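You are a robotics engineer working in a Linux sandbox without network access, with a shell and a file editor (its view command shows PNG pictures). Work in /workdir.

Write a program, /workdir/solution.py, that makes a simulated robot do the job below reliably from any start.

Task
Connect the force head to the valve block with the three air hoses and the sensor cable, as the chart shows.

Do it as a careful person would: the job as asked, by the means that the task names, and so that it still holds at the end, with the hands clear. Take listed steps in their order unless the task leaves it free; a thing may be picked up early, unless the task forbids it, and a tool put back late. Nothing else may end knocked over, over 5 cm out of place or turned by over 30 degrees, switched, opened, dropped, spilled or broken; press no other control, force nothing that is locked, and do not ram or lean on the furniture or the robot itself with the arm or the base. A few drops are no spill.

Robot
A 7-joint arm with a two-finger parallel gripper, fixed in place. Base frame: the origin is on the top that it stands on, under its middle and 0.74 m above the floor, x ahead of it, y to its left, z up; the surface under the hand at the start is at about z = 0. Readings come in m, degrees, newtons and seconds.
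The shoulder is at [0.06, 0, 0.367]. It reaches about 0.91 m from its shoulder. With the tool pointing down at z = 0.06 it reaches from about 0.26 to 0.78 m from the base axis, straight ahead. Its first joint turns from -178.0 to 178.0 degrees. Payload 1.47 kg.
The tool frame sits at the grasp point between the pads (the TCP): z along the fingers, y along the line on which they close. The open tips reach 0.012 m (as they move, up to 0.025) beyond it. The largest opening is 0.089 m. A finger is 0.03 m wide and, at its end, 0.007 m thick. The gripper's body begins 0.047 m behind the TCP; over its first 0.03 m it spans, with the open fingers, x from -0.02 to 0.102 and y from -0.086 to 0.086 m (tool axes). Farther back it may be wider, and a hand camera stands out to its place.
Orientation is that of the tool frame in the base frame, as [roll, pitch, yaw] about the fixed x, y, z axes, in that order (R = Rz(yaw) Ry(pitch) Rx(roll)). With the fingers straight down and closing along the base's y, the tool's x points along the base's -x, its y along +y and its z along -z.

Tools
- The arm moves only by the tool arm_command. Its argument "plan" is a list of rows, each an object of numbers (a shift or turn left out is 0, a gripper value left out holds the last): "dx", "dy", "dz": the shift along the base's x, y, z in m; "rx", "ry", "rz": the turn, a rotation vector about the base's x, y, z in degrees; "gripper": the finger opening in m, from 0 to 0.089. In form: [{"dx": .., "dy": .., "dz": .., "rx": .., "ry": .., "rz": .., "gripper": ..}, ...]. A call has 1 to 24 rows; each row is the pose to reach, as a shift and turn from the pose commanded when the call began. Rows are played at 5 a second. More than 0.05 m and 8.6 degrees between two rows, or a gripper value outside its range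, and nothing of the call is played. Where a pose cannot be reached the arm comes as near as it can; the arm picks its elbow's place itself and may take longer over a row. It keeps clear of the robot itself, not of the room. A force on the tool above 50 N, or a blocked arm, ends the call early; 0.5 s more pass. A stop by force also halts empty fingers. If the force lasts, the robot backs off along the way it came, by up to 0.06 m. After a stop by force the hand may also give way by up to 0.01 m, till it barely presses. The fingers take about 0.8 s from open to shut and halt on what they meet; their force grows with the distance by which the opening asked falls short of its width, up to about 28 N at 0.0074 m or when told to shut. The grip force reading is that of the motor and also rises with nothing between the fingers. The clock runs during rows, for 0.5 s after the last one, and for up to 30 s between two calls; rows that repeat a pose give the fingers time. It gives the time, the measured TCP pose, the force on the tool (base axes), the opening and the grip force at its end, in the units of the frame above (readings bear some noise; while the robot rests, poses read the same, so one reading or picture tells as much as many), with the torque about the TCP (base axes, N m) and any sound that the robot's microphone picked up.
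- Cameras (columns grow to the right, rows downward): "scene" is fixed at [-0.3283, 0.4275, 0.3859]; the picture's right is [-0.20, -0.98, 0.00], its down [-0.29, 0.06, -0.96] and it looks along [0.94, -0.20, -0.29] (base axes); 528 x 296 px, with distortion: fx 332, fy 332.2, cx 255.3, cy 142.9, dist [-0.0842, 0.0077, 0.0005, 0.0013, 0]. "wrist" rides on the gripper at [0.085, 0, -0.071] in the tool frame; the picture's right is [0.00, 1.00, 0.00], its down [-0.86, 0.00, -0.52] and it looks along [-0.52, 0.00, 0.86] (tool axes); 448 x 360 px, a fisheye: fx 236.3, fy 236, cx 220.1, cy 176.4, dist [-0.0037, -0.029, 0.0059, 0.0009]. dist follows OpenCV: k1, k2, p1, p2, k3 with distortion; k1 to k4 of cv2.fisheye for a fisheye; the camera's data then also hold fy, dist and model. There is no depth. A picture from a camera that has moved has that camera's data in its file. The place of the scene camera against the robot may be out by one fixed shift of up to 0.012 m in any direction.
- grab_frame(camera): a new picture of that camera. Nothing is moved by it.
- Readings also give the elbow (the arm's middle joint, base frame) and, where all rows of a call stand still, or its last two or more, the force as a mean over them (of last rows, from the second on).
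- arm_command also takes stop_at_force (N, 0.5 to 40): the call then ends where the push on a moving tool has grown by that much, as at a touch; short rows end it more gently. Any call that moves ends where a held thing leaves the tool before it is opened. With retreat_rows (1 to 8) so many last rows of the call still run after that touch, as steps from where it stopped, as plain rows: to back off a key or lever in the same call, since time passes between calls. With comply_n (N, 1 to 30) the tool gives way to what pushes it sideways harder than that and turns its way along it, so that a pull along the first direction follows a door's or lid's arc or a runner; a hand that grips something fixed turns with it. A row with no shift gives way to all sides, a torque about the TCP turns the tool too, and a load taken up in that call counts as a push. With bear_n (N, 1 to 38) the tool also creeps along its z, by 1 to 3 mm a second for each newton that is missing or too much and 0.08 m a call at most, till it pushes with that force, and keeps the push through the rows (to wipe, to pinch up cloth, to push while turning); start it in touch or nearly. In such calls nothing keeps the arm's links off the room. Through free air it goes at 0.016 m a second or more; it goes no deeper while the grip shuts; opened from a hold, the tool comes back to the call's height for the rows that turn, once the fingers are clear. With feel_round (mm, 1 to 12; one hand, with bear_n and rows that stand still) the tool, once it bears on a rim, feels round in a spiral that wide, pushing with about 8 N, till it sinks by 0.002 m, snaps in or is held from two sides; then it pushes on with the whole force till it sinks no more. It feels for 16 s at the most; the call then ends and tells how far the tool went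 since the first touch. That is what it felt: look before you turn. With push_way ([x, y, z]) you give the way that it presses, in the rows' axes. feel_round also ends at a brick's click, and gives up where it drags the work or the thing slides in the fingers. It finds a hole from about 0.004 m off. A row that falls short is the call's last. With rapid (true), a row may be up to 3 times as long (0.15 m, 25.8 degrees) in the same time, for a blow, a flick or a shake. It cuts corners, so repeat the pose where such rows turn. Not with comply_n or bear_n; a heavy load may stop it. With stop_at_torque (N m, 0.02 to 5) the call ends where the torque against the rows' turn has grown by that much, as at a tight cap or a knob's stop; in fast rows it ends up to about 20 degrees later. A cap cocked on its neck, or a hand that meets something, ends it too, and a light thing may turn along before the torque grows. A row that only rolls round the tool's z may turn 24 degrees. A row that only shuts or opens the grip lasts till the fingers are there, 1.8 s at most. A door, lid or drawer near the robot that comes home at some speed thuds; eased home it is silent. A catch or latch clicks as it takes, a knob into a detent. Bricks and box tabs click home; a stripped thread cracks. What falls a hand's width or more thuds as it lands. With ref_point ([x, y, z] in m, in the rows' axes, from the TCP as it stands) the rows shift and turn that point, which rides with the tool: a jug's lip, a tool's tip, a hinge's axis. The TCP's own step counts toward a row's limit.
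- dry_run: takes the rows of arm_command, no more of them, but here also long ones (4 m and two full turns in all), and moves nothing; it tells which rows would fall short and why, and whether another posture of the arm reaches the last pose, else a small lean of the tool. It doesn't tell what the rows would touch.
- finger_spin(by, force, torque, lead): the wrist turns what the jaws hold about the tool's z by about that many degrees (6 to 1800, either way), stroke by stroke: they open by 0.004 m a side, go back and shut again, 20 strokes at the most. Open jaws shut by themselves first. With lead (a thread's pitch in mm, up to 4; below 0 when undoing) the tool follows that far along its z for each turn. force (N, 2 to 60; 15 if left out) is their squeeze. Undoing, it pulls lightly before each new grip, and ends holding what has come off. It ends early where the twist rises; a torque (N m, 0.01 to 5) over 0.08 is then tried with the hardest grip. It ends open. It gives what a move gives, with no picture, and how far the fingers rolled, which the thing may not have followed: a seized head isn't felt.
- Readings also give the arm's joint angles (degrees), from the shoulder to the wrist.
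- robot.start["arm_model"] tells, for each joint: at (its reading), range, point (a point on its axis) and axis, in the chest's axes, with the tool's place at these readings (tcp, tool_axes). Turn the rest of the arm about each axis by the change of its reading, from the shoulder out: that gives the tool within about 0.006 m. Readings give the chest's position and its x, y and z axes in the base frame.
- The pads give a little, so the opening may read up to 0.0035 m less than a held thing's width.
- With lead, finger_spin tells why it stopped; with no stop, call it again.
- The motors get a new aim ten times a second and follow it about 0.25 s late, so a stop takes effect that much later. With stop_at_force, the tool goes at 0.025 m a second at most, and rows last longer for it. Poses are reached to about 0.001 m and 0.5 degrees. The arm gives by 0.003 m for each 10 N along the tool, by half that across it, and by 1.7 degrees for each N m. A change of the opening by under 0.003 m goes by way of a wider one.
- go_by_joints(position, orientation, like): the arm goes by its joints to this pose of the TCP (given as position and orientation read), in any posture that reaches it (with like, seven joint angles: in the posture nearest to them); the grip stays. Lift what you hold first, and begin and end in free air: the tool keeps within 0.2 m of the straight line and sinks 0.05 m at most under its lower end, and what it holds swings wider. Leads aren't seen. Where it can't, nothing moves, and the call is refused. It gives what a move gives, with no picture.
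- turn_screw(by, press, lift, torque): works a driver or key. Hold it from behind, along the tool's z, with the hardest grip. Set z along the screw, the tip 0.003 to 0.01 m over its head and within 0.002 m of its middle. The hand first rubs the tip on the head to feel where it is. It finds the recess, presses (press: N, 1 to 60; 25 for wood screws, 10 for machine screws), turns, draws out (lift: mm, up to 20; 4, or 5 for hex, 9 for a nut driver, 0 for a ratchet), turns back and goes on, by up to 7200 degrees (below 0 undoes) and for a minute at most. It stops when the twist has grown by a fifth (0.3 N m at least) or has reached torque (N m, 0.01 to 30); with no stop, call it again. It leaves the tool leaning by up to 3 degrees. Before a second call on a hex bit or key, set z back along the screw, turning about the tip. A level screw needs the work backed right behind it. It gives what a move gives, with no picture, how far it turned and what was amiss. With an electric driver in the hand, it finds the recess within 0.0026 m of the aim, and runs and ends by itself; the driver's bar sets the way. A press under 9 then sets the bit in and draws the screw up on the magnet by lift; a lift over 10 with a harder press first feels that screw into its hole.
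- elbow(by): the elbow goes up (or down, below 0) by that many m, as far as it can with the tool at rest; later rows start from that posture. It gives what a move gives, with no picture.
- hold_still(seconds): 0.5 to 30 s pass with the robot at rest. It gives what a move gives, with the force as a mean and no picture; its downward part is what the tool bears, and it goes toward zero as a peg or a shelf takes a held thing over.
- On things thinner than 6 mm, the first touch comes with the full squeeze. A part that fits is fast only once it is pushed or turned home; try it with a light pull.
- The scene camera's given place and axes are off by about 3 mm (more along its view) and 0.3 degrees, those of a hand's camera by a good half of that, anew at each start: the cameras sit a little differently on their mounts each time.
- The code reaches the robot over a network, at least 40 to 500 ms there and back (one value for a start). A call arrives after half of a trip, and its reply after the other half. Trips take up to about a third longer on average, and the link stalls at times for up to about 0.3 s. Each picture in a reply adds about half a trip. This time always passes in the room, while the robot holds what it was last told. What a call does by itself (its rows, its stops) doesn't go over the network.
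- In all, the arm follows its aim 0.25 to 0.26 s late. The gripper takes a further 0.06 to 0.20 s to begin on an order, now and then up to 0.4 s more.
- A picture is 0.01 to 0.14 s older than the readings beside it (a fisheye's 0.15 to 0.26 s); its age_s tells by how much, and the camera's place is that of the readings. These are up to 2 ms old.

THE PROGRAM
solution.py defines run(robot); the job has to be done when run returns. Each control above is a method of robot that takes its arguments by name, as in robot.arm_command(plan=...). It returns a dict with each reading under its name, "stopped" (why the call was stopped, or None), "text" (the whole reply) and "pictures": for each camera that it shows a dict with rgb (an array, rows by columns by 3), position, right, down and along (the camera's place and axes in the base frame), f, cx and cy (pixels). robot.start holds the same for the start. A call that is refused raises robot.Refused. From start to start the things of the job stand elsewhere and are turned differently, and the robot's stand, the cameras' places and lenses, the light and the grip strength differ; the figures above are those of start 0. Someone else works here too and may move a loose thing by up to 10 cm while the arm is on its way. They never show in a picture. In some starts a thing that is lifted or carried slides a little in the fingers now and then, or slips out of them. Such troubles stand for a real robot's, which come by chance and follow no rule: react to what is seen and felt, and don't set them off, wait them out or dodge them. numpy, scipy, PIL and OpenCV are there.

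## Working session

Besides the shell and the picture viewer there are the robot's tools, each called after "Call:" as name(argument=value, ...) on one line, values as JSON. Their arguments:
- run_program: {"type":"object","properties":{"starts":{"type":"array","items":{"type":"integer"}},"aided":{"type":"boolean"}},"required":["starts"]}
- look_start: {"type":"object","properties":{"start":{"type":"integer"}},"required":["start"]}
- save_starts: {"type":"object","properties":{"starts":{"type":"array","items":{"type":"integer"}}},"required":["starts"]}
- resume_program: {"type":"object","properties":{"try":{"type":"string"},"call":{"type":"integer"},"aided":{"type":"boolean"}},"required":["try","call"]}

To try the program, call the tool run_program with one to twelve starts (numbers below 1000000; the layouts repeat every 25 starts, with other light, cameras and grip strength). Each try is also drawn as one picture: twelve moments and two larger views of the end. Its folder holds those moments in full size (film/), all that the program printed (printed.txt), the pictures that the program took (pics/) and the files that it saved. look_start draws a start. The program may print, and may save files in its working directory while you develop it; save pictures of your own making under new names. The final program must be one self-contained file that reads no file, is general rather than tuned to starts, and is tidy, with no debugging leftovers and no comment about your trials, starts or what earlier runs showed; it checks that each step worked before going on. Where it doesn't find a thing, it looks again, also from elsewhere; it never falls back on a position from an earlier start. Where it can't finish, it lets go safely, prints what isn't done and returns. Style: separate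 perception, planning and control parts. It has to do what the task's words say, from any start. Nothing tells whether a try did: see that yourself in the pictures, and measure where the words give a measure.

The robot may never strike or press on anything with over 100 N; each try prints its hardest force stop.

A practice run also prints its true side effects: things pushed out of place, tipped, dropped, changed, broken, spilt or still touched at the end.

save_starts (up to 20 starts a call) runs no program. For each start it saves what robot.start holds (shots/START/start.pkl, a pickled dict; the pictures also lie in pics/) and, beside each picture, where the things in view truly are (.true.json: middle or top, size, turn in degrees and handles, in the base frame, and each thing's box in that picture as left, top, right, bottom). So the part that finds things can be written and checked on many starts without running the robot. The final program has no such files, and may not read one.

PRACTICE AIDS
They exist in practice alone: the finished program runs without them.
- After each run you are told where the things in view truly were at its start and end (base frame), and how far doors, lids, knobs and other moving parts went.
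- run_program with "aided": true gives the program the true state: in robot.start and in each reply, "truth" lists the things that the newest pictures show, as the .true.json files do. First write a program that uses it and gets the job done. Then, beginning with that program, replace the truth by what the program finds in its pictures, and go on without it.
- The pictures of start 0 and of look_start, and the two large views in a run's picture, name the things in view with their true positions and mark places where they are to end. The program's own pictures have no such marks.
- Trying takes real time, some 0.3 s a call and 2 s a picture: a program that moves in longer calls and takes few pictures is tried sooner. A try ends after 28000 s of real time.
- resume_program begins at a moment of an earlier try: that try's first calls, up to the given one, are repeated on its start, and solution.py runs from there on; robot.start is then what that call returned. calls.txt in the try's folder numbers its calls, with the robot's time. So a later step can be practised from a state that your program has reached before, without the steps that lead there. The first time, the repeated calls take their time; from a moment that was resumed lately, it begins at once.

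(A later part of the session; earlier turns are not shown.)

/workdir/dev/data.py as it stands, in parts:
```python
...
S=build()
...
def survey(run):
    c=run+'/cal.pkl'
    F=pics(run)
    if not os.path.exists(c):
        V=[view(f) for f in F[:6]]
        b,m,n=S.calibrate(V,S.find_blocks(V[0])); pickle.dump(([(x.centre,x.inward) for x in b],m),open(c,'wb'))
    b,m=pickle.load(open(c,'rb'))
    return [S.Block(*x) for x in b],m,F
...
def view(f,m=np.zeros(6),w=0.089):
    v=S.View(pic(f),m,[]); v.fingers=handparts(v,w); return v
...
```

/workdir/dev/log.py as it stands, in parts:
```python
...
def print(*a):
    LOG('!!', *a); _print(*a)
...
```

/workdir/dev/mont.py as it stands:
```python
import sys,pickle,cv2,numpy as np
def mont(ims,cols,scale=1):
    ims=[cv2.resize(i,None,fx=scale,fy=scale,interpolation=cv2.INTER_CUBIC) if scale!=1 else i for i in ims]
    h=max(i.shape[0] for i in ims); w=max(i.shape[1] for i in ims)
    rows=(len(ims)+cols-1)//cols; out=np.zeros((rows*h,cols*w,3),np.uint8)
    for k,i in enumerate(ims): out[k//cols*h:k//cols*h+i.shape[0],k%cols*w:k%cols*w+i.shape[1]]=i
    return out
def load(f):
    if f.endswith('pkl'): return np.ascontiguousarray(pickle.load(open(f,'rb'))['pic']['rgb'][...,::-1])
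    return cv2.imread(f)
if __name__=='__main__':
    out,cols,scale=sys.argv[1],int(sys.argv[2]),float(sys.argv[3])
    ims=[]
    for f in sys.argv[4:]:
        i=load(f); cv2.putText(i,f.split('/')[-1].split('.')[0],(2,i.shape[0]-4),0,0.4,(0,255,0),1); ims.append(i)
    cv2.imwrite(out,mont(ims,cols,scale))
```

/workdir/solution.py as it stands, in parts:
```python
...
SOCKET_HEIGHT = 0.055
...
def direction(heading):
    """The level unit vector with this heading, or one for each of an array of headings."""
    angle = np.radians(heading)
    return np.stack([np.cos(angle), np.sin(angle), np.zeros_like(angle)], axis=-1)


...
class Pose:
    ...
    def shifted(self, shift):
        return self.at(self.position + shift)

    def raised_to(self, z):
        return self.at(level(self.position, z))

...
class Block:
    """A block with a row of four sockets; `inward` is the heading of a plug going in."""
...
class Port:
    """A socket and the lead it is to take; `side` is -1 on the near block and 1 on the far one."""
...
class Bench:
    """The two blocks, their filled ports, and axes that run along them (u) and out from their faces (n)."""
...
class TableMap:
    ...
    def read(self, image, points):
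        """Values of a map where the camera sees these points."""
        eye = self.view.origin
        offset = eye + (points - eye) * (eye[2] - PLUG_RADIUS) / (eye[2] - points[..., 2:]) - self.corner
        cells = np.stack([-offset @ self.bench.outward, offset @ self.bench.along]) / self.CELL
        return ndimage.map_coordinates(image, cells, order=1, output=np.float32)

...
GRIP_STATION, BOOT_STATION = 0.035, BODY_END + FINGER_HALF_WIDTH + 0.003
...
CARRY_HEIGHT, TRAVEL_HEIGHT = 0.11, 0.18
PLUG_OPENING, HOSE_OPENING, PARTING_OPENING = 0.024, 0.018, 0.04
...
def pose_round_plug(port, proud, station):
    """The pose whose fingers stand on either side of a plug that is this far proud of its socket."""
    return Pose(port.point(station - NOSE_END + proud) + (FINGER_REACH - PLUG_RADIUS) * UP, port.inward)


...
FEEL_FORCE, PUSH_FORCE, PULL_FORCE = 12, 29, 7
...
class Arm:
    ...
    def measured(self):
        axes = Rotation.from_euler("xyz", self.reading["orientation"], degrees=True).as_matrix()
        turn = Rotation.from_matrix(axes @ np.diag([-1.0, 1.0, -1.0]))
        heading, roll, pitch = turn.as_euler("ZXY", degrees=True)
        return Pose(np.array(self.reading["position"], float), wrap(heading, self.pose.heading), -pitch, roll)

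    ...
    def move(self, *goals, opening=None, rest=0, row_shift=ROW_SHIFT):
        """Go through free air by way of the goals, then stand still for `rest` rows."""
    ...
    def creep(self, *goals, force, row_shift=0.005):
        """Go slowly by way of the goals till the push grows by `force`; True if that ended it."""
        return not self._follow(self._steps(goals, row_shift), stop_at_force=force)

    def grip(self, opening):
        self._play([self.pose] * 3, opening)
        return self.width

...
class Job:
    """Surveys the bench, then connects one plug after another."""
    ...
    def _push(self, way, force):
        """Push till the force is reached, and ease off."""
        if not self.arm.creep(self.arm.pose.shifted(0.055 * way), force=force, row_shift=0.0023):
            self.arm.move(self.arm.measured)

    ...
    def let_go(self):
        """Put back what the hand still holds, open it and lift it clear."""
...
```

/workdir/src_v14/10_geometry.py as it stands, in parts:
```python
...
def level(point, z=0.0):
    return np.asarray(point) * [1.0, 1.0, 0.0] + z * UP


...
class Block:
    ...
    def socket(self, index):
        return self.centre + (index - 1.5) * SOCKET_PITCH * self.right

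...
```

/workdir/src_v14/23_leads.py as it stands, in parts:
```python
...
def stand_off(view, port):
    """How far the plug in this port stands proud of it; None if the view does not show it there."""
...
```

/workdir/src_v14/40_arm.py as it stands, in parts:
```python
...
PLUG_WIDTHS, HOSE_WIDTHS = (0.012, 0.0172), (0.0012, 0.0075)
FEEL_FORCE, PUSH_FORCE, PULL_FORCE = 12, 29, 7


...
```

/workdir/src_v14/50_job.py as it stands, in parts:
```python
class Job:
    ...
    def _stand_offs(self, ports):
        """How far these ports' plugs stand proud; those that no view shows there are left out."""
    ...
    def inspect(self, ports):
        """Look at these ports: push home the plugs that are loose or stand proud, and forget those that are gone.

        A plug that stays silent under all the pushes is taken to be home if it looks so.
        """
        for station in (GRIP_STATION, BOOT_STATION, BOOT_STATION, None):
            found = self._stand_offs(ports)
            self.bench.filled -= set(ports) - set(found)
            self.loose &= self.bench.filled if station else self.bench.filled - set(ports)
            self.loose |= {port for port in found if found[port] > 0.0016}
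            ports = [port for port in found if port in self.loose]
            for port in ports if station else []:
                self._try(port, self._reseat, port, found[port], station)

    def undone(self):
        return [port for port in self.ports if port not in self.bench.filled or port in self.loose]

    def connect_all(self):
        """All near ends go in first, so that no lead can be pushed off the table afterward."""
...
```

View /workdir/runs/061_start910/film.png

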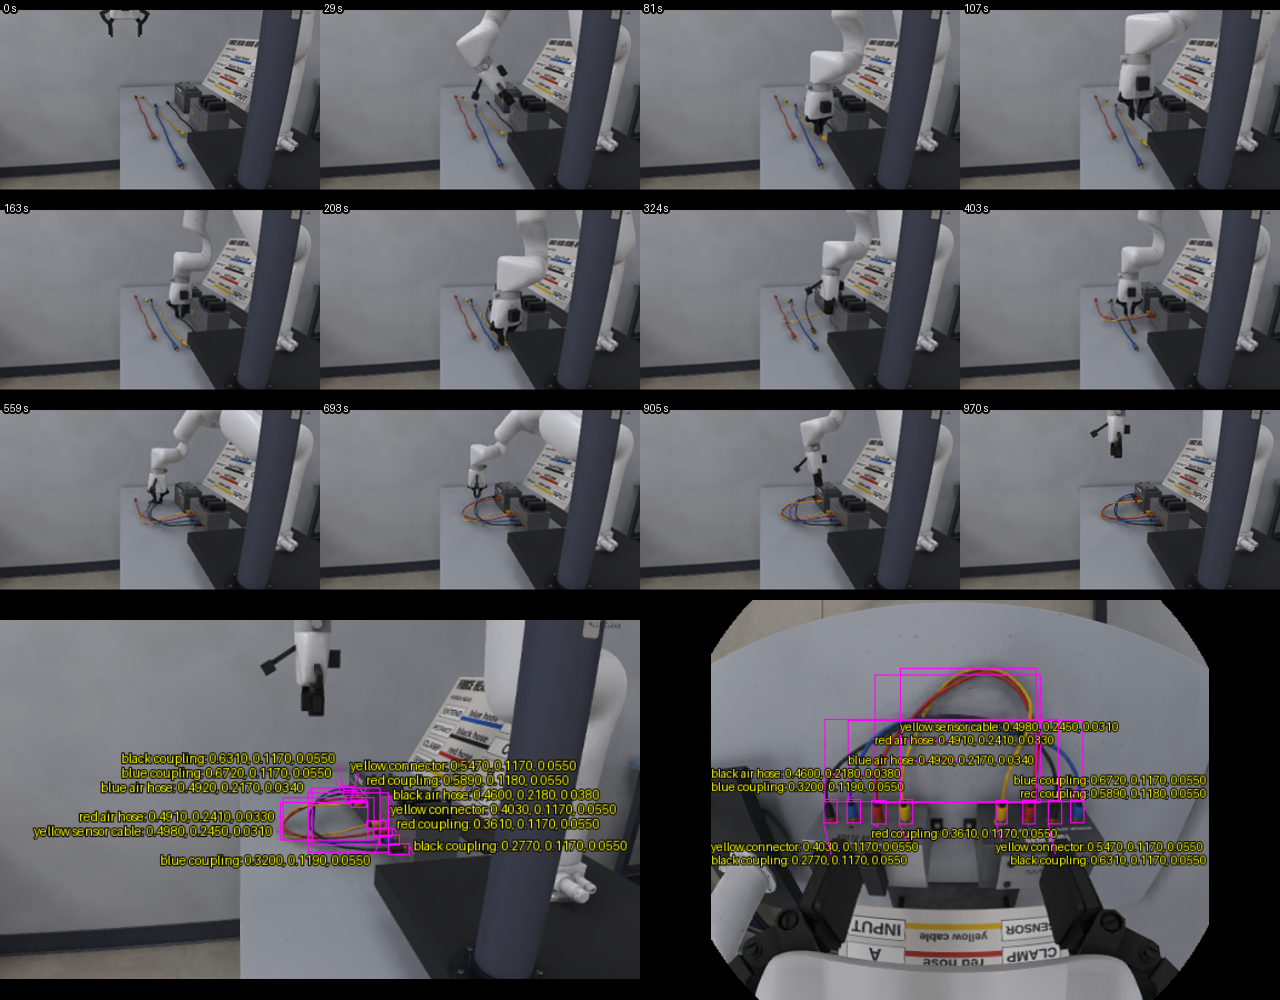

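```bash
cd /workdir; for s in 910 908; do echo == $s; cat runs/061_start$s/calls.txt | awk '{printf "%s:%s:%s ", $1,$2,substr($4,1,1)} NR%16==0{print ""}'; echo; ls runs/061_start$s/pics/*.png | tail -8; ls runs/061_start$s/film; done; sed -n '/^def stand_off/,/^def /p' solution.py
```

```text
== 910
1:3.1:a 2:4.2:g 3:6.9:a 4:7.2:g 5:11.3:a 6:11.7:g 7:14.7:a 8:15.1:g 9:18.5:a 10:18.9:g 11:21.9:a 12:22.2:g 13:25.1:a 14:25.4:g 15:29.4:a 16:29.7:g 
17:33.0:a 18:33.4:g 19:37.8:a 20:38.2:g 21:40.8:a 22:44.2:a 23:44.6:g 24:46.2:g 25:50.9:a 26:51.3:g 27:59.3:a 28:59.6:g 29:62.4:a 30:64.1:a 31:65.9:a 32:67.2:a 
33:69.0:a 34:80.6:a 35:82.2:a 36:84.1:a 37:86.5:a 38:90.2:a 39:90.5:g 40:92.0:g 41:96.9:a 42:97.2:g 43:98.7:g 44:106.9:a 45:107.3:g 46:110.6:a 47:112.5:a 48:114.5:a 
49:115.7:a 50:117.6:a 51:128.5:a 52:130.2:a 53:132.0:a 54:134.5:a 55:138.3:a 56:138.7:g 57:140.3:g 58:145.7:a 59:146.1:g 60:154.7:a 61:155.1:g 62:158.5:a 63:160.1:a 64:162.1:a 
65:163.3:a 66:165.2:a 67:175.1:a 68:176.7:a 69:178.6:a 70:181.0:a 71:185.7:a 72:186.0:g 73:187.5:g 74:197.6:a 75:197.9:g 76:201.8:a 77:203.5:a 78:205.5:a 79:206.8:a 80:208.4:a 
81:208.8:g 82:211.8:a 83:223.4:a 84:225.3:a 85:227.2:a 86:229.8:a 87:233.8:a 88:234.2:g 89:243.2:a 90:243.5:g 91:246.8:a 92:248.5:a 93:250.4:a 94:251.6:a 95:253.5:a 96:266.4:a 
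97:268.1:a 98:269.9:a 99:272.5:a 100:276.6:a 101:276.9:g 102:278.7:g 103:287.8:a 104:288.2:g 105:291.4:a 106:293.3:a 107:295.4:a 108:296.6:a 109:298.2:a 110:298.6:g 111:301.8:a 112:306.0:a 
113:307.7:a 114:308.0:g 115:311.3:a 116:314.5:a 117:315.5:a 118:317.4:a 119:320.5:a 120:323.9:a 121:325.9:a 122:327.7:a 123:329.8:a 124:332.7:a 125:333.1:g 126:334.9:g 127:342.8:a 128:343.1:g 
129:346.9:a 130:348.8:a 131:350.8:a 132:352.1:a 133:353.7:a 134:354.1:g 135:357.2:a 136:361.5:a 137:363.2:a 138:363.5:g 139:366.9:a 140:369.8:a 141:370.8:a 142:372.7:a 143:375.8:a 144:379.1:a 
145:381.0:a 146:382.8:a 147:384.9:a 148:387.5:a 149:387.9:g 150:389.6:g 151:398.3:a 152:398.6:g 153:402.6:a 154:404.2:a 155:406.2:a 156:407.5:a 157:409.3:a 158:424.0:a 159:430.5:a 160:432.1:a 
161:433.8:a 162:436.4:a 163:440.5:a 164:440.8:g 165:449.1:a 166:449.5:g 167:452.6:a 168:454.5:a 169:456.6:a 170:457.9:a 171:459.5:a 172:459.9:g 173:463.1:a 174:467.4:a 175:469.0:a 176:469.4:g 
177:472.8:a 178:475.5:a 179:476.5:a 180:478.4:a 181:481.3:a 182:484.5:a 183:485.7:a 184:487.8:a 185:489.8:a 186:492.4:a 187:492.8:g 188:500.0:a 189:500.3:g 190:502.9:a 191:504.6:a 192:506.4:a 
193:507.7:a 194:509.3:a 195:509.6:g 196:513.1:a 197:517.1:a 198:518.8:a 199:519.1:g 200:522.4:a 201:525.3:a 202:526.4:a 203:528.2:a 204:531.2:a 205:534.3:a 206:536.1:a 207:538.2:a 208:540.3:a 
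209:544.1:a 210:544.5:g 211:545.9:g 212:553.7:a 213:554.1:g 214:557.7:a 215:559.4:a 216:561.6:a 217:562.9:a 218:564.5:a 219:564.9:g 220:568.0:a 221:571.6:a 222:573.2:a 223:573.6:g 224:576.9:a 
225:580.2:a 226:581.3:a 227:583.1:a 228:586.9:a 229:591.4:a 230:593.8:a 231:595.6:a 232:597.7:a 233:600.3:a 234:600.7:g 235:608.5:a 236:608.8:g 237:611.8:a 238:613.7:a 239:615.7:a 240:617.0:a 
241:618.6:a 242:618.9:g 243:621.4:a 244:623.2:a 245:627.7:a 246:629.3:a 247:629.6:g 248:633.1:a 249:636.7:a 250:637.8:a 251:639.6:a 252:643.3:a 253:647.8:a 254:650.5:a 255:652.3:a 256:654.4:a 
257:657.0:a 258:657.4:g 259:663.9:a 260:664.3:g 261:667.3:a 262:669.2:a 263:671.4:a 264:672.7:a 265:675.7:a 266:677.4:a 267:677.7:g 268:680.2:a 269:682.0:a 270:692.5:a 271:694.2:a 272:695.8:a 
273:698.4:a 274:702.1:a 275:702.5:g 276:709.0:a 277:709.4:g 278:712.6:a 279:714.2:a 280:716.4:a 281:717.7:a 282:719.5:a 283:731.2:a 284:735.8:a 285:740.0:a 286:744.3:a 287:746.0:a 288:748.4:a 
289:751.8:a 290:752.2:g 291:753.6:g 292:760.5:a 293:760.9:g 294:764.2:a 295:765.8:a 296:768.2:a 297:769.4:a 298:771.2:a 299:782.3:a 300:786.2:a 301:790.5:a 302:794.7:a 303:796.7:a 304:799.1:a 
305:802.4:a 306:802.8:g 307:809.4:a 308:809.7:g 309:813.8:a 310:815.6:a 311:817.5:a 312:818.7:a 313:820.6:a 314:837.0:a 315:844.1:a 316:845.8:a 317:847.6:a 318:850.1:a 319:853.5:a 320:853.9:g 
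321:859.9:a 322:860.2:g 323:863.1:a 324:865.0:a 325:867.0:a 326:868.2:a 327:870.0:a 328:871.7:a 329:872.0:g 330:874.4:a 331:876.2:a 332:879.9:a 333:881.6:a 334:881.9:g 335:885.0:a 336:888.5:a 
337:889.5:a 338:891.4:a 339:895.0:a 340:899.1:a 341:901.3:a 342:903.0:a 343:905.2:a 344:907.9:a 345:908.2:g 346:913.6:a 347:914.0:g 348:916.9:a 349:918.8:a 350:921.0:a 351:922.3:a 352:924.0:a 
353:924.3:g 354:926.6:a 355:928.4:a 356:931.9:a 357:933.5:a 358:933.9:g 359:937.3:a 360:940.9:a 361:942.0:a 362:943.8:a 363:947.3:a 364:951.5:a 365:954.2:a 366:955.9:a 367:957.9:a 368:961.6:a 
369:961.9:g 370:965.9:a 371:966.3:g 372:969.6:a 
runs/061_start910/pics/377_wrist.png
runs/061_start910/pics/382_wrist.png
runs/061_start910/pics/394_wrist.png
runs/061_start910/pics/396_wrist.png
runs/061_start910/pics/402_wrist.png
runs/061_start910/pics/407_wrist.png
runs/061_start910/pics/419_wrist.png
runs/061_start910/pics/421_wrist.png
00_0s.png
01_29s.png
02_81s.png
03_107s.png
04_163s.png
05_208s.png
06_324s.png
07_403s.png
08_559s.png
09_693s.png
10_905s.png
11_970s.png
== 908
1:3.2:a 2:5.1:g 3:7.7:a 4:7.9:g 5:11.0:a 6:11.3:g 7:14.2:a 8:14.4:g 9:17.5:a 10:17.8:g 11:20.7:a 12:21.0:g 13:23.6:a 14:23.9:g 15:27.7:a 16:28.0:g 
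17:31.1:a 18:31.3:g 19:35.6:a 20:35.8:g 21:38.4:a 22:41.8:a 23:42.0:g 24:43.5:g 25:52.0:a 26:52.3:g 27:55.7:a 28:57.3:a 29:59.3:a 30:60.4:a 31:62.0:a 32:62.2:g 
33:65.1:a 34:69.5:a 35:71.1:a 36:71.3:g 37:74.5:a 38:77.6:a 39:78.5:a 40:80.3:a 41:83.4:a 42:86.5:a 43:88.4:a 44:90.0:a 45:92.0:a 46:94.6:a 47:94.8:g 48:98.4:g 
49:106.6:a 50:106.8:g 51:110.3:a 52:111.8:a 53:113.8:a 54:115.0:a 55:116.8:a 56:131.0:a 57:132.6:a 58:134.3:a 59:136.7:a 60:141.3:a 61:141.6:g 62:142.7:g 63:150.6:a 64:150.8:g 
65:154.5:a 66:156.1:a 67:158.0:a 68:159.1:a 69:160.9:a 70:174.2:a 71:178.8:a 72:180.4:a 73:182.1:a 74:184.5:a 75:188.8:a 76:189.1:g 77:190.3:g 78:198.4:a 79:198.6:g 80:201.6:a 
81:203.5:a 82:205.3:a 83:206.4:a 84:208.2:a 85:222.7:a 86:224.2:a 87:226.0:a 88:228.5:a 89:233.1:a 90:233.3:g 91:234.4:g 92:242.7:a 93:246.0:a 94:246.3:g 95:249.4:a 96:251.0:a 
97:253.0:a 98:254.2:a 99:255.3:a 100:256.9:a 101:257.2:g 102:260.4:a 103:265.9:a 104:269.1:a 105:270.6:a 106:270.9:g 107:274.1:a 108:277.4:a 109:278.4:a 110:280.2:a 111:283.3:a 112:286.2:a 
113:288.1:a 114:290.0:a 115:292.0:a 116:295.2:a 117:295.5:g 118:299.6:g 119:306.4:a 120:306.7:g 121:309.5:a 122:311.2:a 123:313.4:a 124:314.6:a 125:316.7:a 126:318.2:a 127:318.5:g 128:321.4:a 
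129:326.3:a 130:327.9:a 131:328.1:g 132:331.3:a 133:334.0:a 134:334.9:a 135:336.7:a 136:339.6:a 137:342.1:a 138:343.6:a 139:345.1:a 140:347.2:a 141:349.8:a 142:350.0:g 143:351.1:g 144:357.2:a 
145:357.5:g 146:361.1:a 147:362.7:a 148:364.7:a 149:365.8:a 150:367.0:a 151:368.6:a 152:368.9:g 153:371.7:a 154:376.1:a 155:377.6:a 156:377.9:g 157:381.0:a 158:384.1:a 159:385.1:a 160:386.8:a 
161:389.9:a 162:392.4:a 163:394.1:a 164:395.9:a 165:397.8:a 166:401.6:a 167:401.9:g 168:403.4:g 169:411.3:a 170:411.6:g 171:415.9:a 172:418.4:a 173:420.5:a 174:421.7:a 175:423.6:a 176:425.2:a 
177:425.4:g 178:428.7:a 179:430.5:a 180:432.0:a 181:433.6:a 182:434.0:g 183:436.8:a 184:438.4:a 185:439.8:a 186:441.4:a 187:441.7:g 188:444.6:a 189:446.4:a 190:447.8:a 191:449.1:a 192:451.5:a 
193:455.1:a 194:455.3:g 195:462.8:a 196:463.1:g 197:467.1:a 198:468.8:a 199:470.6:a 200:471.8:a 201:473.6:a 202:484.6:a 203:487.0:a 204:488.6:a 205:490.4:a 206:492.9:a 207:497.9:a 208:498.1:g 
209:505.2:a 210:505.5:g 211:508.6:a 212:511.1:a 213:512.9:a 214:514.0:a 215:516.9:a 216:518.5:a 217:518.7:g 218:520.9:a 219:522.7:a 220:526.5:a 221:528.1:a 222:528.4:g 223:531.6:a 224:535.1:a 
225:536.0:a 226:537.8:a 227:541.0:a 228:544.8:a 229:546.6:a 230:548.5:a 231:551.1:a 232:551.3:g 233:558.4:a 234:558.7:g 235:561.9:a 236:563.7:a 237:565.6:a 238:566.8:a 239:569.3:a 240:570.9:a 
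241:571.2:g 242:574.3:a 243:578.4:a 244:580.0:a 245:580.2:g 246:583.6:a 247:587.1:a 248:588.0:a 249:589.8:a 250:593.2:a 251:596.9:a 252:598.9:a 253:600.5:a 254:602.5:a 255:605.1:a 256:605.3:g 
257:611.9:a 258:612.2:g 259:615.6:a 260:617.1:a 261:619.1:a 262:620.3:a 263:622.8:a 264:624.4:a 265:624.6:g 266:627.7:a 267:631.7:a 268:633.2:a 269:633.5:g 270:636.7:a 271:640.0:a 272:641.0:a 
273:642.8:a 274:646.1:a 275:650.1:a 276:652.2:a 277:654.2:a 278:656.1:a 279:658.7:a 280:659.1:g 281:664.7:a 282:664.9:g 283:668.0:a 284:669.5:a 285:671.5:a 286:672.7:a 287:674.3:a 288:674.5:g 
289:676.9:a 290:678.6:a 291:682.0:a 292:683.5:a 293:683.8:g 294:687.0:a 295:688.8:a 296:689.7:a 297:691.3:a 298:694.3:a 299:695.7:a 300:698.5:a 301:699.8:a 302:702.5:a 303:703.9:a 304:706.7:a 
305:708.1:a 306:710.9:a 307:712.3:a 308:714.9:a 309:716.3:a 310:719.0:a 311:720.5:a 312:723.4:a 313:724.8:a 314:727.6:a 315:729.2:a 316:731.9:a 317:733.4:a 318:736.2:a 319:737.8:a 320:740.5:a 
321:742.1:a 322:744.8:a 323:746.3:a 324:749.1:a 325:750.7:a 326:753.5:a 327:755.1:a 328:757.9:a 329:759.4:a 330:762.1:a 331:763.9:a 332:766.7:a 333:768.5:a 334:771.4:a 335:776.5:a 336:781.0:a 
337:782.8:a 338:784.9:a 339:788.0:a 340:788.3:g 341:793.8:a 342:794.1:g 343:797.5:a 344:799.2:a 345:800.8:a 346:802.0:a 347:804.1:a 348:805.6:a 349:805.9:g 350:808.6:a 351:817.7:a 352:819.5:a 
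353:821.1:a 354:823.6:a 355:827.0:a 356:827.2:g 357:828.5:g 358:834.0:a 359:834.3:g 360:837.5:a 361:839.1:a 362:841.1:a 363:842.2:a 364:843.8:a 365:844.0:g 366:846.3:a 367:848.1:a 368:851.9:a 
369:853.4:a 370:853.7:g 371:856.9:a 372:860.1:a 373:861.1:a 374:862.9:a 375:866.1:a 376:870.0:a 377:872.2:a 378:873.8:a 379:875.7:a 380:879.1:a 381:879.4:g 382:883.2:a 383:883.5:g 384:886.6:a 

runs/061_start908/pics/390_wrist.png
runs/061_start908/pics/397_wrist.png
runs/061_start908/pics/404_wrist.png
runs/061_start908/pics/407_wrist.png
runs/061_start908/pics/414_wrist.png
runs/061_start908/pics/419_wrist.png
runs/061_start908/pics/430_wrist.png
runs/061_start908/pics/433_wrist.png
00_0s.png
01_24s.png
02_65s.png
03_88s.png
04_151s.png
05_198s.png
06_295s.png
07_365s.png
08_517s.png
09_640s.png
10_838s.png
11_887s.png
def stand_off(view, port):
    """How far the plug in this port stands proud of it; None if the view does not show it there."""
    def standing(out, aside=0.0):
        return Plug(port.colour, port.point(out - NOSE_END) + aside * direction(port.inward + 90), port.inward)
    fit = PlugFit(view, materials(view.rgb), view.clear_of(view.fingers), standing(0.004), 0.045)
    fit.fits[0] = 0.5
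    plug = fit.best(lambda v: standing(*v), (0.002, 0.001), np.array([0.004, 0.002]))
    offset = plug.tip - standing(0.0).tip
    out, aside = -offset @ direction(port.inward), offset @ direction(port.inward + 90)
    return out if plug.score > 0.3 and out < NOSE_END and abs(aside) < 0.005 else None


# ============================================================================
# Planning
# ============================================================================

PARK = Pose(np.array([0.38, 0.28, 0.42]), -75.0)
SEARCH_POSES = [Pose(np.array([0.42, 0.30, 0.25]), -75.0, 20.0),
                Pose(np.array([0.38, 0.28, 0.28]), -45.0, 20.0),
                Pose(np.array([0.48, 0.28, 0.28]), -105.0, 15.0)]
# How far behind its tip a plug is gripped: by its body, or by its boot to push on the body from behind.
GRIP_STATION, BOOT_STATION = 0.035, BODY_END + FINGER_HALF_WIDTH + 0.003
RUN_INS = (0.0, -0.008, 0.01, 0.02, 0.03, 0.04, 0.05, 0.06)
LEANS, INSERT_LEANS = (0.0, 7.0, 14.0, 20.0), (-6.0, 24.0)
CARRY_HEIGHT, TRAVEL_HEIGHT = 0.11, 0.18
PLUG_OPENING, HOSE_OPENING, PARTING_OPENING = 0.024, 0.018, 0.04
SHALLOW_HEIGHT, SHALLOW_ROLL = 0.0057, 20.0
SAFE_OUT = TABLE_EDGE - 0.095
# A wide and a tight way for a lead to run from its socket: how far toward the other block, and how far out.
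ARCHES = (((0, 0.02), (0, 0.12), (0.04, 0.19), (0.13, 0.23)), ((0, 0.02), (0.01, 0.1), (0.05, 0.15), (0.13, 0.19)))


def aim(target, heading, tilt, distance, above=0.0):
```

```bash
cd /workdir && python - <<'E'
import pickle
d=pickle.load(open('runs/059_start847/v030.pkl','rb'))
print(d['blocks']); print(d['filled'])
E
sed -n '/^def pose_round_plug/,/^def /p' solution.py
cat > tmp/probe_pull.py <<'E'


def run(robot):
    job = Job(robot)
    arm = job.arm
    job.bench = Bench([Block(np.array([0.340, Y0, 0.055]), -90.0), Block(np.array([0.6095, Y0, 0.055]), -90.0)])
    port = Port("blue", -1, np.array([0.319, Y0, 0.055]), -90.0)
    inward = direction(port.inward)
    pose = pose_round_plug(port, 0.001, GRIP_STATION)
    arm.move(pose.raised_to(TRAVEL_HEIGHT), pose.raised_to(CARRY_HEIGHT), opening=PLUG_OPENING, rest=2)
    print("down stopped", arm.creep(pose, force=6), arm.reading.get("heard"))
    print("width", arm.grip(0.0), arm.reading.get("heard"), arm.measured.position, arm.force)
    start = arm.measured.position
    held = arm.creep(arm.pose.shifted(-0.018 * inward), force=PULL_FORCE, row_shift=0.001)
    print("pull resisted", held, "heard", arm.reading.get("heard"), (arm.measured.position - start) * 1000, arm.force)
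    arm._push(inward, PUSH_FORCE)
    print("push heard", arm.reading.get("heard"), (arm.measured.position - start) * 1000, arm.force)
    job.let_go()
E
```

```text
[{'centre': array([0.33895588, 0.10594299, 0.055     ]), 'inward': np.float64(-89.94924254183458)}, {'centre': array([0.60890968, 0.10572211, 0.055     ]), 'inward': np.float64(-90.05194222007597)}]
[{'colour': 'blue', 'side': -1, 'mouth': array([0.31795589, 0.10592439, 0.055     ]), 'inward': np.float64(-89.94924254183458)}, {'colour': 'black', 'side': -1, 'mouth': array([0.2759559 , 0.10588718, 0.055     ]), 'inward': np.float64(-89.94924254183458)}, {'colour': 'red', 'side': -1, 'mouth': array([0.35995587, 0.1059616 , 0.055     ]), 'inward': np.float64(-89.94924254183458)}, {'colour': 'yellow', 'side': -1, 'mouth': array([0.40195585, 0.1059988 , 0.055     ]), 'inward': np.float64(-89.94924254183458)}]
def pose_round_plug(port, proud, station):
    """The pose whose fingers stand on either side of a plug that is this far proud of its socket."""
    return Pose(port.point(station - NOSE_END + proud) + (FINGER_REACH - PLUG_RADIUS) * UP, port.inward)


def carried(plug, tool, new_tool):
```

```bash
cd /workdir && (cat tmp/final_v14.py; sed 's/Y0/0.1058/g' tmp/probe_pull.py) > solution.py && python -c "import solution"
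```

```text
(no output)
```

Call:
resume_program(try="061_start910", call=372)

```text
start 910: the program crashed; ended at 979 s after 4 calls; force stops 0; side effects: al blue hose b is still touched; picture: runs/062_start910/film.png
truly, at the start (base frame, m): red air hose middle [0.557, 0.308, 0.004]; red coupling middle [0.815, 0.325, 0.007], turned 90.0 degrees; red coupling middle [0.3, 0.292, 0.007], turned 89.0 degrees; blue air hose middle [0.382, 0.239, 0.004]; blue coupling middle [0.639, 0.228, 0.008], turned 174.0 degrees; blue coupling middle [0.124, 0.239, 0.007], turned 85.0 degrees; yellow sensor cable middle [0.552, 0.228, 0.003]; yellow connector middle [0.804, 0.284, 0.007], turned 97.0 degrees; yellow connector middle [0.3, 0.174, 0.007], turned 95.0 degrees; black air hose middle [0.415, 0.131, 0.004]; black coupling middle [0.672, 0.152, 0.007], turned 90.0 degrees; black coupling middle [0.157, 0.11, 0.007], turned 90.0 degrees
truly, at the end (base frame, m): red air hose middle [0.491, 0.241, 0.033]; red coupling middle [0.589, 0.118, 0.055], turned 40.0 degrees; red coupling middle [0.361, 0.117, 0.055], turned 55.0 degrees; blue air hose middle [0.491, 0.217, 0.033]; blue coupling middle [0.319, 0.119, 0.055], turned 165.0 degrees; yellow sensor cable middle [0.497, 0.245, 0.031]; yellow connector middle [0.547, 0.117, 0.055], turned 154.0 degrees; yellow connector middle [0.403, 0.117, 0.055], turned 36.0 degrees; black air hose middle [0.46, 0.218, 0.038]; black coupling middle [0.277, 0.117, 0.055], turned 179.0 degrees
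down stopped False None
width 0.0153 None [0.3192 0.1294 0.0729] [0.26 0.25 0.17]
pull resisted True heard None [-0.1  0.2 -0.1] [-0.5 -0.3 -0.3]
Traceback (most recent call last):
  File "solution.py", line 1963, in run
    arm._push(inward, PUSH_FORCE)
    ^^^^^^^^^
AttributeError: 'Arm' object has no attribute '_push'
```

```bash
cd /workdir && cp tmp/final_v14.py solution.py && cmp solution.py runs/061_start910/solution.py && echo restored
```

```text
restored
```

```bash
cd /workdir && sed -i 's/arm._push(/job._push(/' tmp/probe_pull.py && (cat tmp/final_v14.py; sed 's/Y0/0.1058/g' tmp/probe_pull.py) > solution.py && python -c "import solution"
```

```text
(no output)
```

Call:
resume_program(try="061_start910", call=372)

```text
start 910: the program ran to its end; ended at 985 s after 7 calls; force stops 0; side effects: none; picture: runs/063_start910/film.png
truly, at the start (base frame, m): red air hose middle [0.557, 0.308, 0.004]; red coupling middle [0.815, 0.325, 0.007], turned 90.0 degrees; red coupling middle [0.3, 0.292, 0.007], turned 89.0 degrees; blue air hose middle [0.382, 0.239, 0.004]; blue coupling middle [0.639, 0.228, 0.008], turned 174.0 degrees; blue coupling middle [0.124, 0.239, 0.007], turned 85.0 degrees; yellow sensor cable middle [0.552, 0.228, 0.003]; yellow connector middle [0.804, 0.284, 0.007], turned 97.0 degrees; yellow connector middle [0.3, 0.174, 0.007], turned 95.0 degrees; black air hose middle [0.415, 0.131, 0.004]; black coupling middle [0.672, 0.152, 0.007], turned 90.0 degrees; black coupling middle [0.157, 0.11, 0.007], turned 90.0 degrees
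truly, at the end (base frame, m): red air hose middle [0.491, 0.241, 0.033]; red coupling middle [0.589, 0.118, 0.055], turned 38.0 degrees; red coupling middle [0.361, 0.117, 0.055], turned 55.0 degrees; blue air hose middle [0.491, 0.216, 0.033]; blue coupling middle [0.672, 0.117, 0.055], turned -177.0 degrees; blue coupling middle [0.319, 0.117, 0.055], turned 123.0 degrees; yellow sensor cable middle [0.497, 0.245, 0.031]; yellow connector middle [0.547, 0.117, 0.055], turned 156.0 degrees; yellow connector middle [0.403, 0.117, 0.055], turned 37.0 degrees; black air hose middle [0.46, 0.217, 0.038]; black coupling middle [0.631, 0.117, 0.055], turned 180.0 degrees; black coupling middle [0.277, 0.117, 0.055], turned 179.0 degrees
down stopped False None
width 0.0153 None [0.3192 0.1294 0.0731] [0.32 0.25 0.15]
pull resisted True heard None [-0.1  0.1 -0.1] [-0.5 -0.4 -0.3]
push heard None [-0.2 -8.  -0.4] [0.9 0.5 0.6]
```

```bash
cd /workdir && cp tmp/final_v14.py solution.py && cmp solution.py runs/061_start910/solution.py && echo restored
```

```text
restored
```

```bash
cd /workdir && cat dev/data.py dev/base.py | head -70; sed -n '/^def calibration_poses/,/^def /p;/^def inspection_poses/,/^def /p' solution.py; ls runs/061_start910/pics/*wrist.png | head -14; cat runs/061_start910/pics/421_wrist.json; nproc
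```

```text
import glob,json,cv2,numpy as np,sys,os,types,re,pickle
sys.path.insert(0,os.path.dirname(__file__))
from mont import mont
np.set_printoptions(precision=4,suppress=True,linewidth=170)
def build():
    src=''.join(open(f).read() for f in sorted(glob.glob('/workdir/src/*.py')))
    open('/workdir/tmp/built.py','w').write(src)
    m=types.ModuleType('S'); sys.modules['S']=m; m.DEBUG=[]; m.LOG=lambda *a:None; exec(compile(src,'/workdir/tmp/built.py','exec'),m.__dict__); return m
S=build()
def pic(f):
    d=json.load(open(f[:-4]+'.json')); d['rgb']=cv2.imread(f)[...,::-1]; return d
def pics(run): return sorted(glob.glob(f'{run}/pics/*_wrist.png'))[1:]
SURV=sorted(glob.glob('/workdir/runs/00[78]_start*'))
def survey(run):
    c=run+'/cal.pkl'
    F=pics(run)
    if not os.path.exists(c):
        V=[view(f) for f in F[:6]]
        b,m,n=S.calibrate(V,S.find_blocks(V[0])); pickle.dump(([(x.centre,x.inward) for x in b],m),open(c,'wb'))
    b,m=pickle.load(open(c,'rb'))
    return [S.Block(*x) for x in b],m,F
def u8(x,g=150):
    x=np.clip(x*g,0,255).astype(np.uint8)
    return np.ascontiguousarray(x[...,::-1] if x.ndim==3 else np.dstack([x]*3))
def truth(start):
    return json.load(open(f'/workdir/shots/{start}/pics/000_scene.true.json'))['things']
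def toolpose(v):
    """tool position/axes from a view's given camera"""
    l=np.radians(S.CAMERA_LEAN)
    C=np.array([[0,1,0],[-np.cos(l),0,-np.sin(l)],[-np.sin(l),0,np.cos(l)]]).T
    A=v.given_axes@C.T
    return v.given_origin-A@S.CAMERA_IN_TOOL,A
def handparts(v,w):
    p,A=toolpose(v); return [p+c@A.T for c in S.hand_parts(w)[:4]]
def drawplug(im,v,p,sc=1,col=(0,255,0)):
    a,b=(v.project(np.array([p.tip,p.point(0.053)]))+.5)*sc-.5
    cv2.line(im,tuple((a*16).astype(int)),tuple((b*16).astype(int)),col,1,cv2.LINE_AA,4); cv2.circle(im,tuple((a*16).astype(int)),32,col,1,cv2.LINE_AA,4)

def view(f,m=np.zeros(6),w=0.089):
    v=S.View(pic(f),m,[]); v.fingers=handparts(v,w); return v
def drawpath(im,v,P,sc=1,col=(0,255,255)):
    cv2.polylines(im,[(((v.project(P)+.5)*sc-.5)*16).astype(np.int32)],False,col,1,cv2.LINE_AA,4)
def vfile(run,n): return sorted(glob.glob(f'{run}/pics/*_wrist.png'))[n]
def vload(run,n):
    d=pickle.load(open(f'{run}/v{n:03d}.pkl','rb')); v=S.View(pic(vfile(run,n)),d['mount'],[])
    v.tool=S.Pose(**d['tool']); v.fingers=[v.tool.position+c@v.tool.axes.T for c in S.hand_parts(d['width'])[:4]]
    bench=None
    if d['blocks']:
        bench=S.Bench([S.Block(**b) for b in d['blocks']]); bench.filled={S.Port(**p) for p in d['filled']}
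    return v,bench
import numpy as np, cv2, pickle, time
from scipy.spatial.transform import Rotation as Rot

def R_of(o): return Rot.from_euler('xyz', o, degrees=True).as_matrix()
def tool_R(heading, tilt=0.0):
    """heading: direction (deg) in which the camera looks (tool -x); tilt: lean of tool z toward heading"""
    h=np.radians(heading); t=np.radians(tilt)
    f=np.array([np.cos(h),np.sin(h),0.]); up=np.array([0,0,1.])
    z=-up*np.cos(t)+f*np.sin(t); x=-(f*np.cos(t)+up*np.sin(t))
    return np.column_stack([x,np.cross(z,x),z])
class Arm:
    def __init__(s,robot):
        s.r=robot; s.last=robot.start; s.p=np.array(s.last['position']); s.R=R_of(s.last['orientation']); s.g=s.last['width']; s.n=0; s.verbose=False
    def rows(s,p,R,g=None,step=0.04,astep=8.0):
        d=np.array(p)-s.p; rv=np.degrees(Rot.from_matrix(R@s.R.T).as_rotvec())
        n=int(max(1,np.ceil(np.linalg.norm(d)/step),np.ceil(np.linalg.norm(rv)/astep)))
        return d,rv,n
    def move(s,p,R=None,g=None,step=0.04,astep=8.0,hold=0,**kw):
        R=s.R if R is None else R
        while True:
def calibration_poses(bench):
    near, far = bench.blocks
    return [aim(near.centre, near.inward - 42, 12, 0.25), label_pose(near, 0), label_pose(far, 0),
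            aim(far.centre, far.inward + 42, 12, 0.25), Pose(bench.point(0, 0.08, 0.17), bench.inward)]


def chart_route(bench, attempt):
def inspection_poses(block):
    return [Pose(level(block.centre + out * block.outward + aside * block.right, 0.17), block.inward)
            for out, aside in ((0.04, 0.0), (0.08, 0.04), (0.08, -0.04))]


def ports_of(bench, wiring):
runs/061_start910/pics/000_wrist.png
runs/061_start910/pics/005_wrist.png
runs/061_start910/pics/007_wrist.png
runs/061_start910/pics/010_wrist.png
runs/061_start910/pics/012_wrist.png
runs/061_start910/pics/015_wrist.png
runs/061_start910/pics/017_wrist.png
runs/061_start910/pics/020_wrist.png
runs/061_start910/pics/022_wrist.png
runs/061_start910/pics/025_wrist.png
runs/061_start910/pics/029_wrist.png
runs/061_start910/pics/033_wrist.png
runs/061_start910/pics/036_wrist.png
runs/061_start910/pics/050_wrist.png
{"position": [0.6102, 0.2258, 0.2436], "right": [1.0, 0.0078, -0.0046], "down": [0.0092, -0.8571, 0.5151], "along": [0.0001, -0.5151, -0.8571], "f": 236.3, "cx": 220.1, "cy": 176.4, "fy": 236.0, "dist": [-0.0037, -0.029, 0.0059, 0.0009], "model": "fisheye", "age_s": 0.181}2
```

```bash
cd /workdir && cat > dev/t_proud.py <<'E'
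from data import *
from multiprocessing import Pool
COL={-1:['yellow','red','blue','black'],1:['blue','black','red','yellow']}
def one(run):
    try:
        b,m,F=survey(run)
    except Exception as e:
        return run,str(e)
    b=[S.Block(S.level(x.centre,S.SOCKET_HEIGHT),x.inward) for x in b]
    out={}
    for f in F[-2:]:
        v=view(f,m); k=int(np.argmin([np.linalg.norm((v.origin-x.centre)[:2]) for x in b])); side=(-1,1)[k]
        order=sorted(range(4),key=lambda i:b[k].socket(i)[0])
        cols=['black','blue','red','yellow'] if side<0 else ['yellow','red','black','blue']
        for i,c in zip(order,cols):
            p=S.stand_off(v,S.Port(c,side,b[k].socket(i),b[k].inward))
            out[(side,c)]=None if p is None else round(p*1000,2)
    return run,out
runs=sorted(sum((glob.glob('/workdir/runs/'+a) for a in sys.argv[1:]),[]))
with Pool(2) as P:
    for r,o in P.imap(one,runs):
        print(r[-12:],o if isinstance(o,str) else ' '.join('%s%s:%5s'%('nf'[s>0],c[:3],x) for (s,c),x in o.items()),flush=True)
E
cd dev && time OMP_NUM_THREADS=1 timeout 500 python t_proud.py '061_*' '058_*' '057_*'
```

```text
057_start825 nbla: 0.11 nblu:-0.29 nred: 0.19 nyel: 0.28 fyel:-0.49 fred:-0.31 fbla:  0.7 fblu:-0.79
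057_start826 nbla: 0.07 nblu:-1.01 nred:-0.63 nyel: -0.3 fyel:-0.78 fred:-0.89 fbla:  0.3 fblu:-1.43
057_start827 nbla: -0.6 nblu:-1.24 nred:-0.94 nyel:-0.15 fyel:-0.56 fred:-0.56 fbla:  0.2 fblu:-1.01
057_start828 nbla:-0.07 nblu: -0.8 nred:-0.51 nyel:-0.18 fyel:-0.18 fred: 0.16 fbla: 0.66 fblu:-1.38
057_start829 nbla:-0.05 nblu: -0.7 nred:-0.11 nyel:-0.04 fyel:-0.66 fred:-0.62 fbla:-0.12 fblu:-1.11
057_start830 nbla:  0.8 nblu:-0.02 nred: 0.21 nyel: 0.72 fyel: 0.18 fred: 0.21 fbla: 1.24 fblu: -0.3
057_start831 nbla: 1.01 nblu: 0.19 nred: 0.34 nyel: 0.59 fyel:-0.12 fred:-0.47 fbla: 0.44 fblu:-0.66
057_start832 nbla: 0.54 nblu:  0.0 nred: 0.17 nyel: 0.38 fyel:  0.3 fred: 0.07 fbla: 1.42 fblu:-0.43
057_start833 nbla: 0.88 nblu: 0.04 nred: 0.47 nyel: 0.24 fyel:-0.16 fred:-0.33 fbla: 0.05 fblu: -0.3
057_start834 nbla: 0.35 nblu:-0.21 nred: 0.14 nyel: 0.23 fyel:-0.19 fred: -0.2 fbla:  1.1 fblu: 0.62
057_start835 nbla:  0.0 nblu:-0.82 nred:-0.52 nyel:-0.23 fyel:-0.76 fred:-0.43 fbla: 0.69 fblu: -0.5
057_start848 nbla: 0.22 nblu:-0.24 nred: 0.05 nyel:-0.13 fyel:-0.36 fred:-0.67 fbla:  0.2 fblu:-1.07
058_start836 nbla: 0.25 nblu:-0.62 nred:-0.33 nyel:-0.22 fyel:-1.14 fred:-1.12 fbla:-0.35 fblu:-1.66
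058_start837 nbla:-0.01 nblu:-0.71 nred:-0.31 nyel: 0.04 fyel:-0.68 fred:-0.44 fbla: 0.56 fblu:-1.09
058_start838 nbla:  0.3 nblu:-0.88 nred: -0.4 nyel:-0.42 fyel:-0.79 fred:-0.74 fbla:-0.07 fblu:-1.11
058_start839 nbla:  0.1 nblu:-0.72 nred:-0.62 nyel:-0.22 fyel:-0.59 fred:-0.97 fbla: 0.09 fblu:-0.47
058_start840 nbla: 0.34 nblu:-0.68 nred: -0.2 nyel:-0.08 fyel:-0.07 fred:-0.18 fbla:  0.9 fblu:-0.82
058_start841 nbla: 0.66 nblu:-0.29 nred:  0.6 nyel:-0.11 fyel: 0.19 fred: 0.12 fbla:  0.9 fblu:-0.52
058_start842 nbla: 0.25 nblu:-1.05 nred:-0.39 nyel:-0.64 fyel:-0.32 fred:-0.31 fbla: 0.51 fblu:-0.84
058_start843 nbla: 0.81 nblu:-0.62 nred:-0.18 nyel:-0.01 fyel:-0.75 fred:-0.83 fbla: 0.35 fblu:-1.09
058_start844 nbla:-0.62 nblu:-1.17 nred: -0.5 nyel:-0.49 fyel:-0.72 fred: -0.8 fbla: 0.19 fblu:-1.16
058_start845 nbla: 0.48 nblu:-0.68 nred:-0.08 nyel: 0.33 fyel:-0.48 fred:-0.49 fbla: 0.38 fblu:-0.65
058_start846 nbla: 1.18 nblu:-0.74 nred:-0.22 nyel:-0.08 fyel:-0.34 fred:-0.34 fbla: 0.46 fblu:-1.05
058_start847 nbla: 0.19 nblu:-0.84 nred:-0.41 nyel:-0.32 fyel:-0.96 fred:-0.64 fbla: 0.62 fblu:-1.19
061_start902 nbla:-0.28 nblu:-0.82 nred:-0.79 nyel:-0.26 fyel:-0.48 fred:-0.47 fbla:  0.4 fblu:-1.16
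061_start906 nbla: 0.31 nblu:-0.41 nred: -0.2 nyel: 0.14 fyel:-0.39 fred:-0.71 fbla: 0.23 fblu:-1.26
061_start908 nbla: 1.07 nblu:-0.21 nred: 0.17 nyel: 0.56 fyel: 0.68 fred:-0.09 fbla: 0.36 fblu: 1.57
061_start910 nbla: 0.02 nblu: 1.41 nred: 0.09 nyel: 0.11 fyel:-0.31 fred: -0.4 fbla: 0.92 fblu:-0.68
061_start911 nbla: 0.62 nblu:-0.68 nred: 0.19 nyel:  0.7 fyel: 0.06 fred: 0.04 fbla: 0.58 fblu:-0.57
061_start914 nbla: 0.48 nblu:-0.46 nred: 0.03 nyel: 0.23 fyel: -0.2 fred: 0.03 fbla: 0.45 fblu:-0.86
061_start917 nbla:-0.12 nblu:-0.95 nred:-0.74 nyel:-0.21 fyel:-0.68 fred: -0.7 fbla: 0.37 fblu:-1.37
061_start918 nbla:-0.14 nblu:-0.59 nred:-0.43 nyel: -0.5 fyel:-0.24 fred:-0.59 fbla: 0.43 fblu:-0.93
061_start921 nbla:-0.01 nblu:-0.42 nred:-0.39 nyel:-0.13
061_start922 nbla: 0.22 nblu:-0.41 nred:-0.11 nyel:  0.1 fyel: 0.33 fred: 0.72 fbla: 0.97 fblu:-0.46
061_start924 nbla: 0.25 nblu:-0.48 nred:-0.45 nyel:-0.26 fyel:-0.69 fred:-0.69 fbla:  0.2 fblu:-0.94
061_start949 nbla: 0.12 nblu:-0.61 nred:-0.26 nyel: 0.41 fyel:-0.76 fred:-0.65 fbla: 0.62 fblu:-1.17
real	0m49.145s
user	1m30.946s
sys	0m4.313s
```

```bash
cd /workdir && python - <<'E'
p='src/50_job.py'; s=open(p).read()
old=s[s.index('        A plug that stays silent under all'):s.index('            for port in ports if station else []:')]
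new='''        A plug that stays silent under all the pushes is taken to be home if it looks so.  One that has
        latched, but has since been drawn out a little, gets the first push only.
        """
        for station in (GRIP_STATION, BOOT_STATION, BOOT_STATION, None):
            found = self._stand_offs(ports)
            self.bench.filled -= set(ports) - set(found)
            self.loose &= self.bench.filled if station else self.bench.filled - set(ports)
            self.loose |= {port for port in found if found[port] > PROUD}
            ports = [port for port in found
                     if port in self.loose or (station == GRIP_STATION and found[port] > FLUSH[port.colour])]
'''
open(p,'w').write(s.replace(old,new))
p='src/40_arm.py'; s=open(p).read()
old='FEEL_FORCE, PUSH_FORCE, PULL_FORCE = 12, 29, 7\n'
new=old+'''# How far out a plug of each colour may look and be flush with its socket, and how far if it is to count as in.
FLUSH, PROUD = {"yellow": 0.0009, "red": 0.0008, "blue": 0.0004, "black": 0.0016}, 0.0016
'''
assert old in s
open(p,'w').write(s.replace(old,new))
E
sh dev/final.sh && cp solution.py tmp/final_v15.py && diff tmp/final_v14.py tmp/final_v15.py; awk 'length>120' solution.py | wc -l
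python - <<'E'
import pickle
b,m=pickle.load(open('/workdir/runs/061_start910/cal.pkl','rb'))
open('/workdir/tmp/probe_inspect.py','w').write(f'''

def run(robot):
    job = Job(robot)
    job.arm.mount = np.array({[float(x) for x in m]})
    job.bench = Bench([Block(level(np.array(c), SOCKET_HEIGHT), i) for c, i in {[([float(x) for x in c],float(i)) for c,i in b]}])
    for side, block, colours in zip((-1, 1), job.bench.blocks, (["black", "blue", "red", "yellow"], ["yellow", "red", "black", "blue"])):
        for index, colour in zip(sorted(range(4), key=lambda i: block.socket(i)[0]), colours):
            job.ports.append(Port(colour, side, block.socket(index), block.inward))
    job.bench.filled = set(job.ports)
    plain = job._stand_offs
    def shown(ports):
        found = plain(ports)
        print([(p.colour, p.side, round(x * 1000, 2)) for p, x in found.items()])
        return found
    job._stand_offs = shown
    job.connect_all()
    print("undone", job.undone())
''')
E
cat tmp/final_v15.py tmp/probe_inspect.py > solution.py && python -c "import solution"
```

```text
1951 solution.py
1466a1467,1468
> # How far out a plug of each colour may look and be flush with its socket, and how far if it is to count as in.
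> FLUSH, PROUD = {"yellow": 0.0009, "red": 0.0008, "blue": 0.0004, "black": 0.0016}, 0.0016
1901c1903,1904
<         A plug that stays silent under all the pushes is taken to be home if it looks so.
---
>         A plug that stays silent under all the pushes is taken to be home if it looks so.  One that has
>         latched, but has since been drawn out a little, gets the first push only.
1907,1908c1910,1912
<             self.loose |= {port for port in found if found[port] > 0.0016}
<             ports = [port for port in found if port in self.loose]
---
>             self.loose |= {port for port in found if found[port] > PROUD}
>             ports = [port for port in found
>                      if port in self.loose or (station == GRIP_STATION and found[port] > FLUSH[port.colour])]
0
```

Call:
resume_program(try="061_start910", call=372)

```text
start 910: the program ran to its end; ended at 997 s after 13 calls; force stops 0; side effects: none; picture: runs/064_start910/film.png
truly, at the start (base frame, m): red air hose middle [0.557, 0.308, 0.004]; red coupling middle [0.815, 0.325, 0.007], turned 90.0 degrees; red coupling middle [0.3, 0.292, 0.007], turned 89.0 degrees; blue air hose middle [0.382, 0.239, 0.004]; blue coupling middle [0.639, 0.228, 0.008], turned 174.0 degrees; blue coupling middle [0.124, 0.239, 0.007], turned 85.0 degrees; yellow sensor cable middle [0.552, 0.228, 0.003]; yellow connector middle [0.804, 0.284, 0.007], turned 97.0 degrees; yellow connector middle [0.3, 0.174, 0.007], turned 95.0 degrees; black air hose middle [0.415, 0.131, 0.004]; black coupling middle [0.672, 0.152, 0.007], turned 90.0 degrees; black coupling middle [0.157, 0.11, 0.007], turned 90.0 degrees
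truly, at the end (base frame, m): red air hose middle [0.491, 0.241, 0.033]; red coupling middle [0.589, 0.118, 0.055], turned 39.0 degrees; red coupling middle [0.361, 0.117, 0.055], turned 55.0 degrees; blue air hose middle [0.491, 0.216, 0.033]; blue coupling middle [0.672, 0.117, 0.055], turned -177.0 degrees; blue coupling middle [0.319, 0.117, 0.055], turned 169.0 degrees; yellow sensor cable middle [0.497, 0.245, 0.031]; yellow connector middle [0.547, 0.117, 0.055], turned 155.0 degrees; yellow connector middle [0.403, 0.117, 0.055], turned 37.0 degrees; black air hose middle [0.46, 0.218, 0.038]; black coupling middle [0.631, 0.117, 0.055], turned 180.0 degrees; black coupling middle [0.277, 0.117, 0.055], turned 179.0 degrees
[('red', -1, np.float64(0.09)), ('blue', -1, np.float64(1.15)), ('black', -1, np.float64(0.34)), ('yellow', -1, np.float64(0.11)), ('yellow', 1, np.float64(-0.41)), ('black', 1, np.float64(1.36)), ('red', 1, np.float64(-0.33)), ('blue', 1, np.float64(-0.32))]
[('blue', -1, np.float64(-0.49))]
[]
[]
undone []
```

```bash
cd /workdir && cp tmp/final_v15.py solution.py && cp -r src src_v15 && echo clean v15 in place
```

```text
clean v15 in place
```

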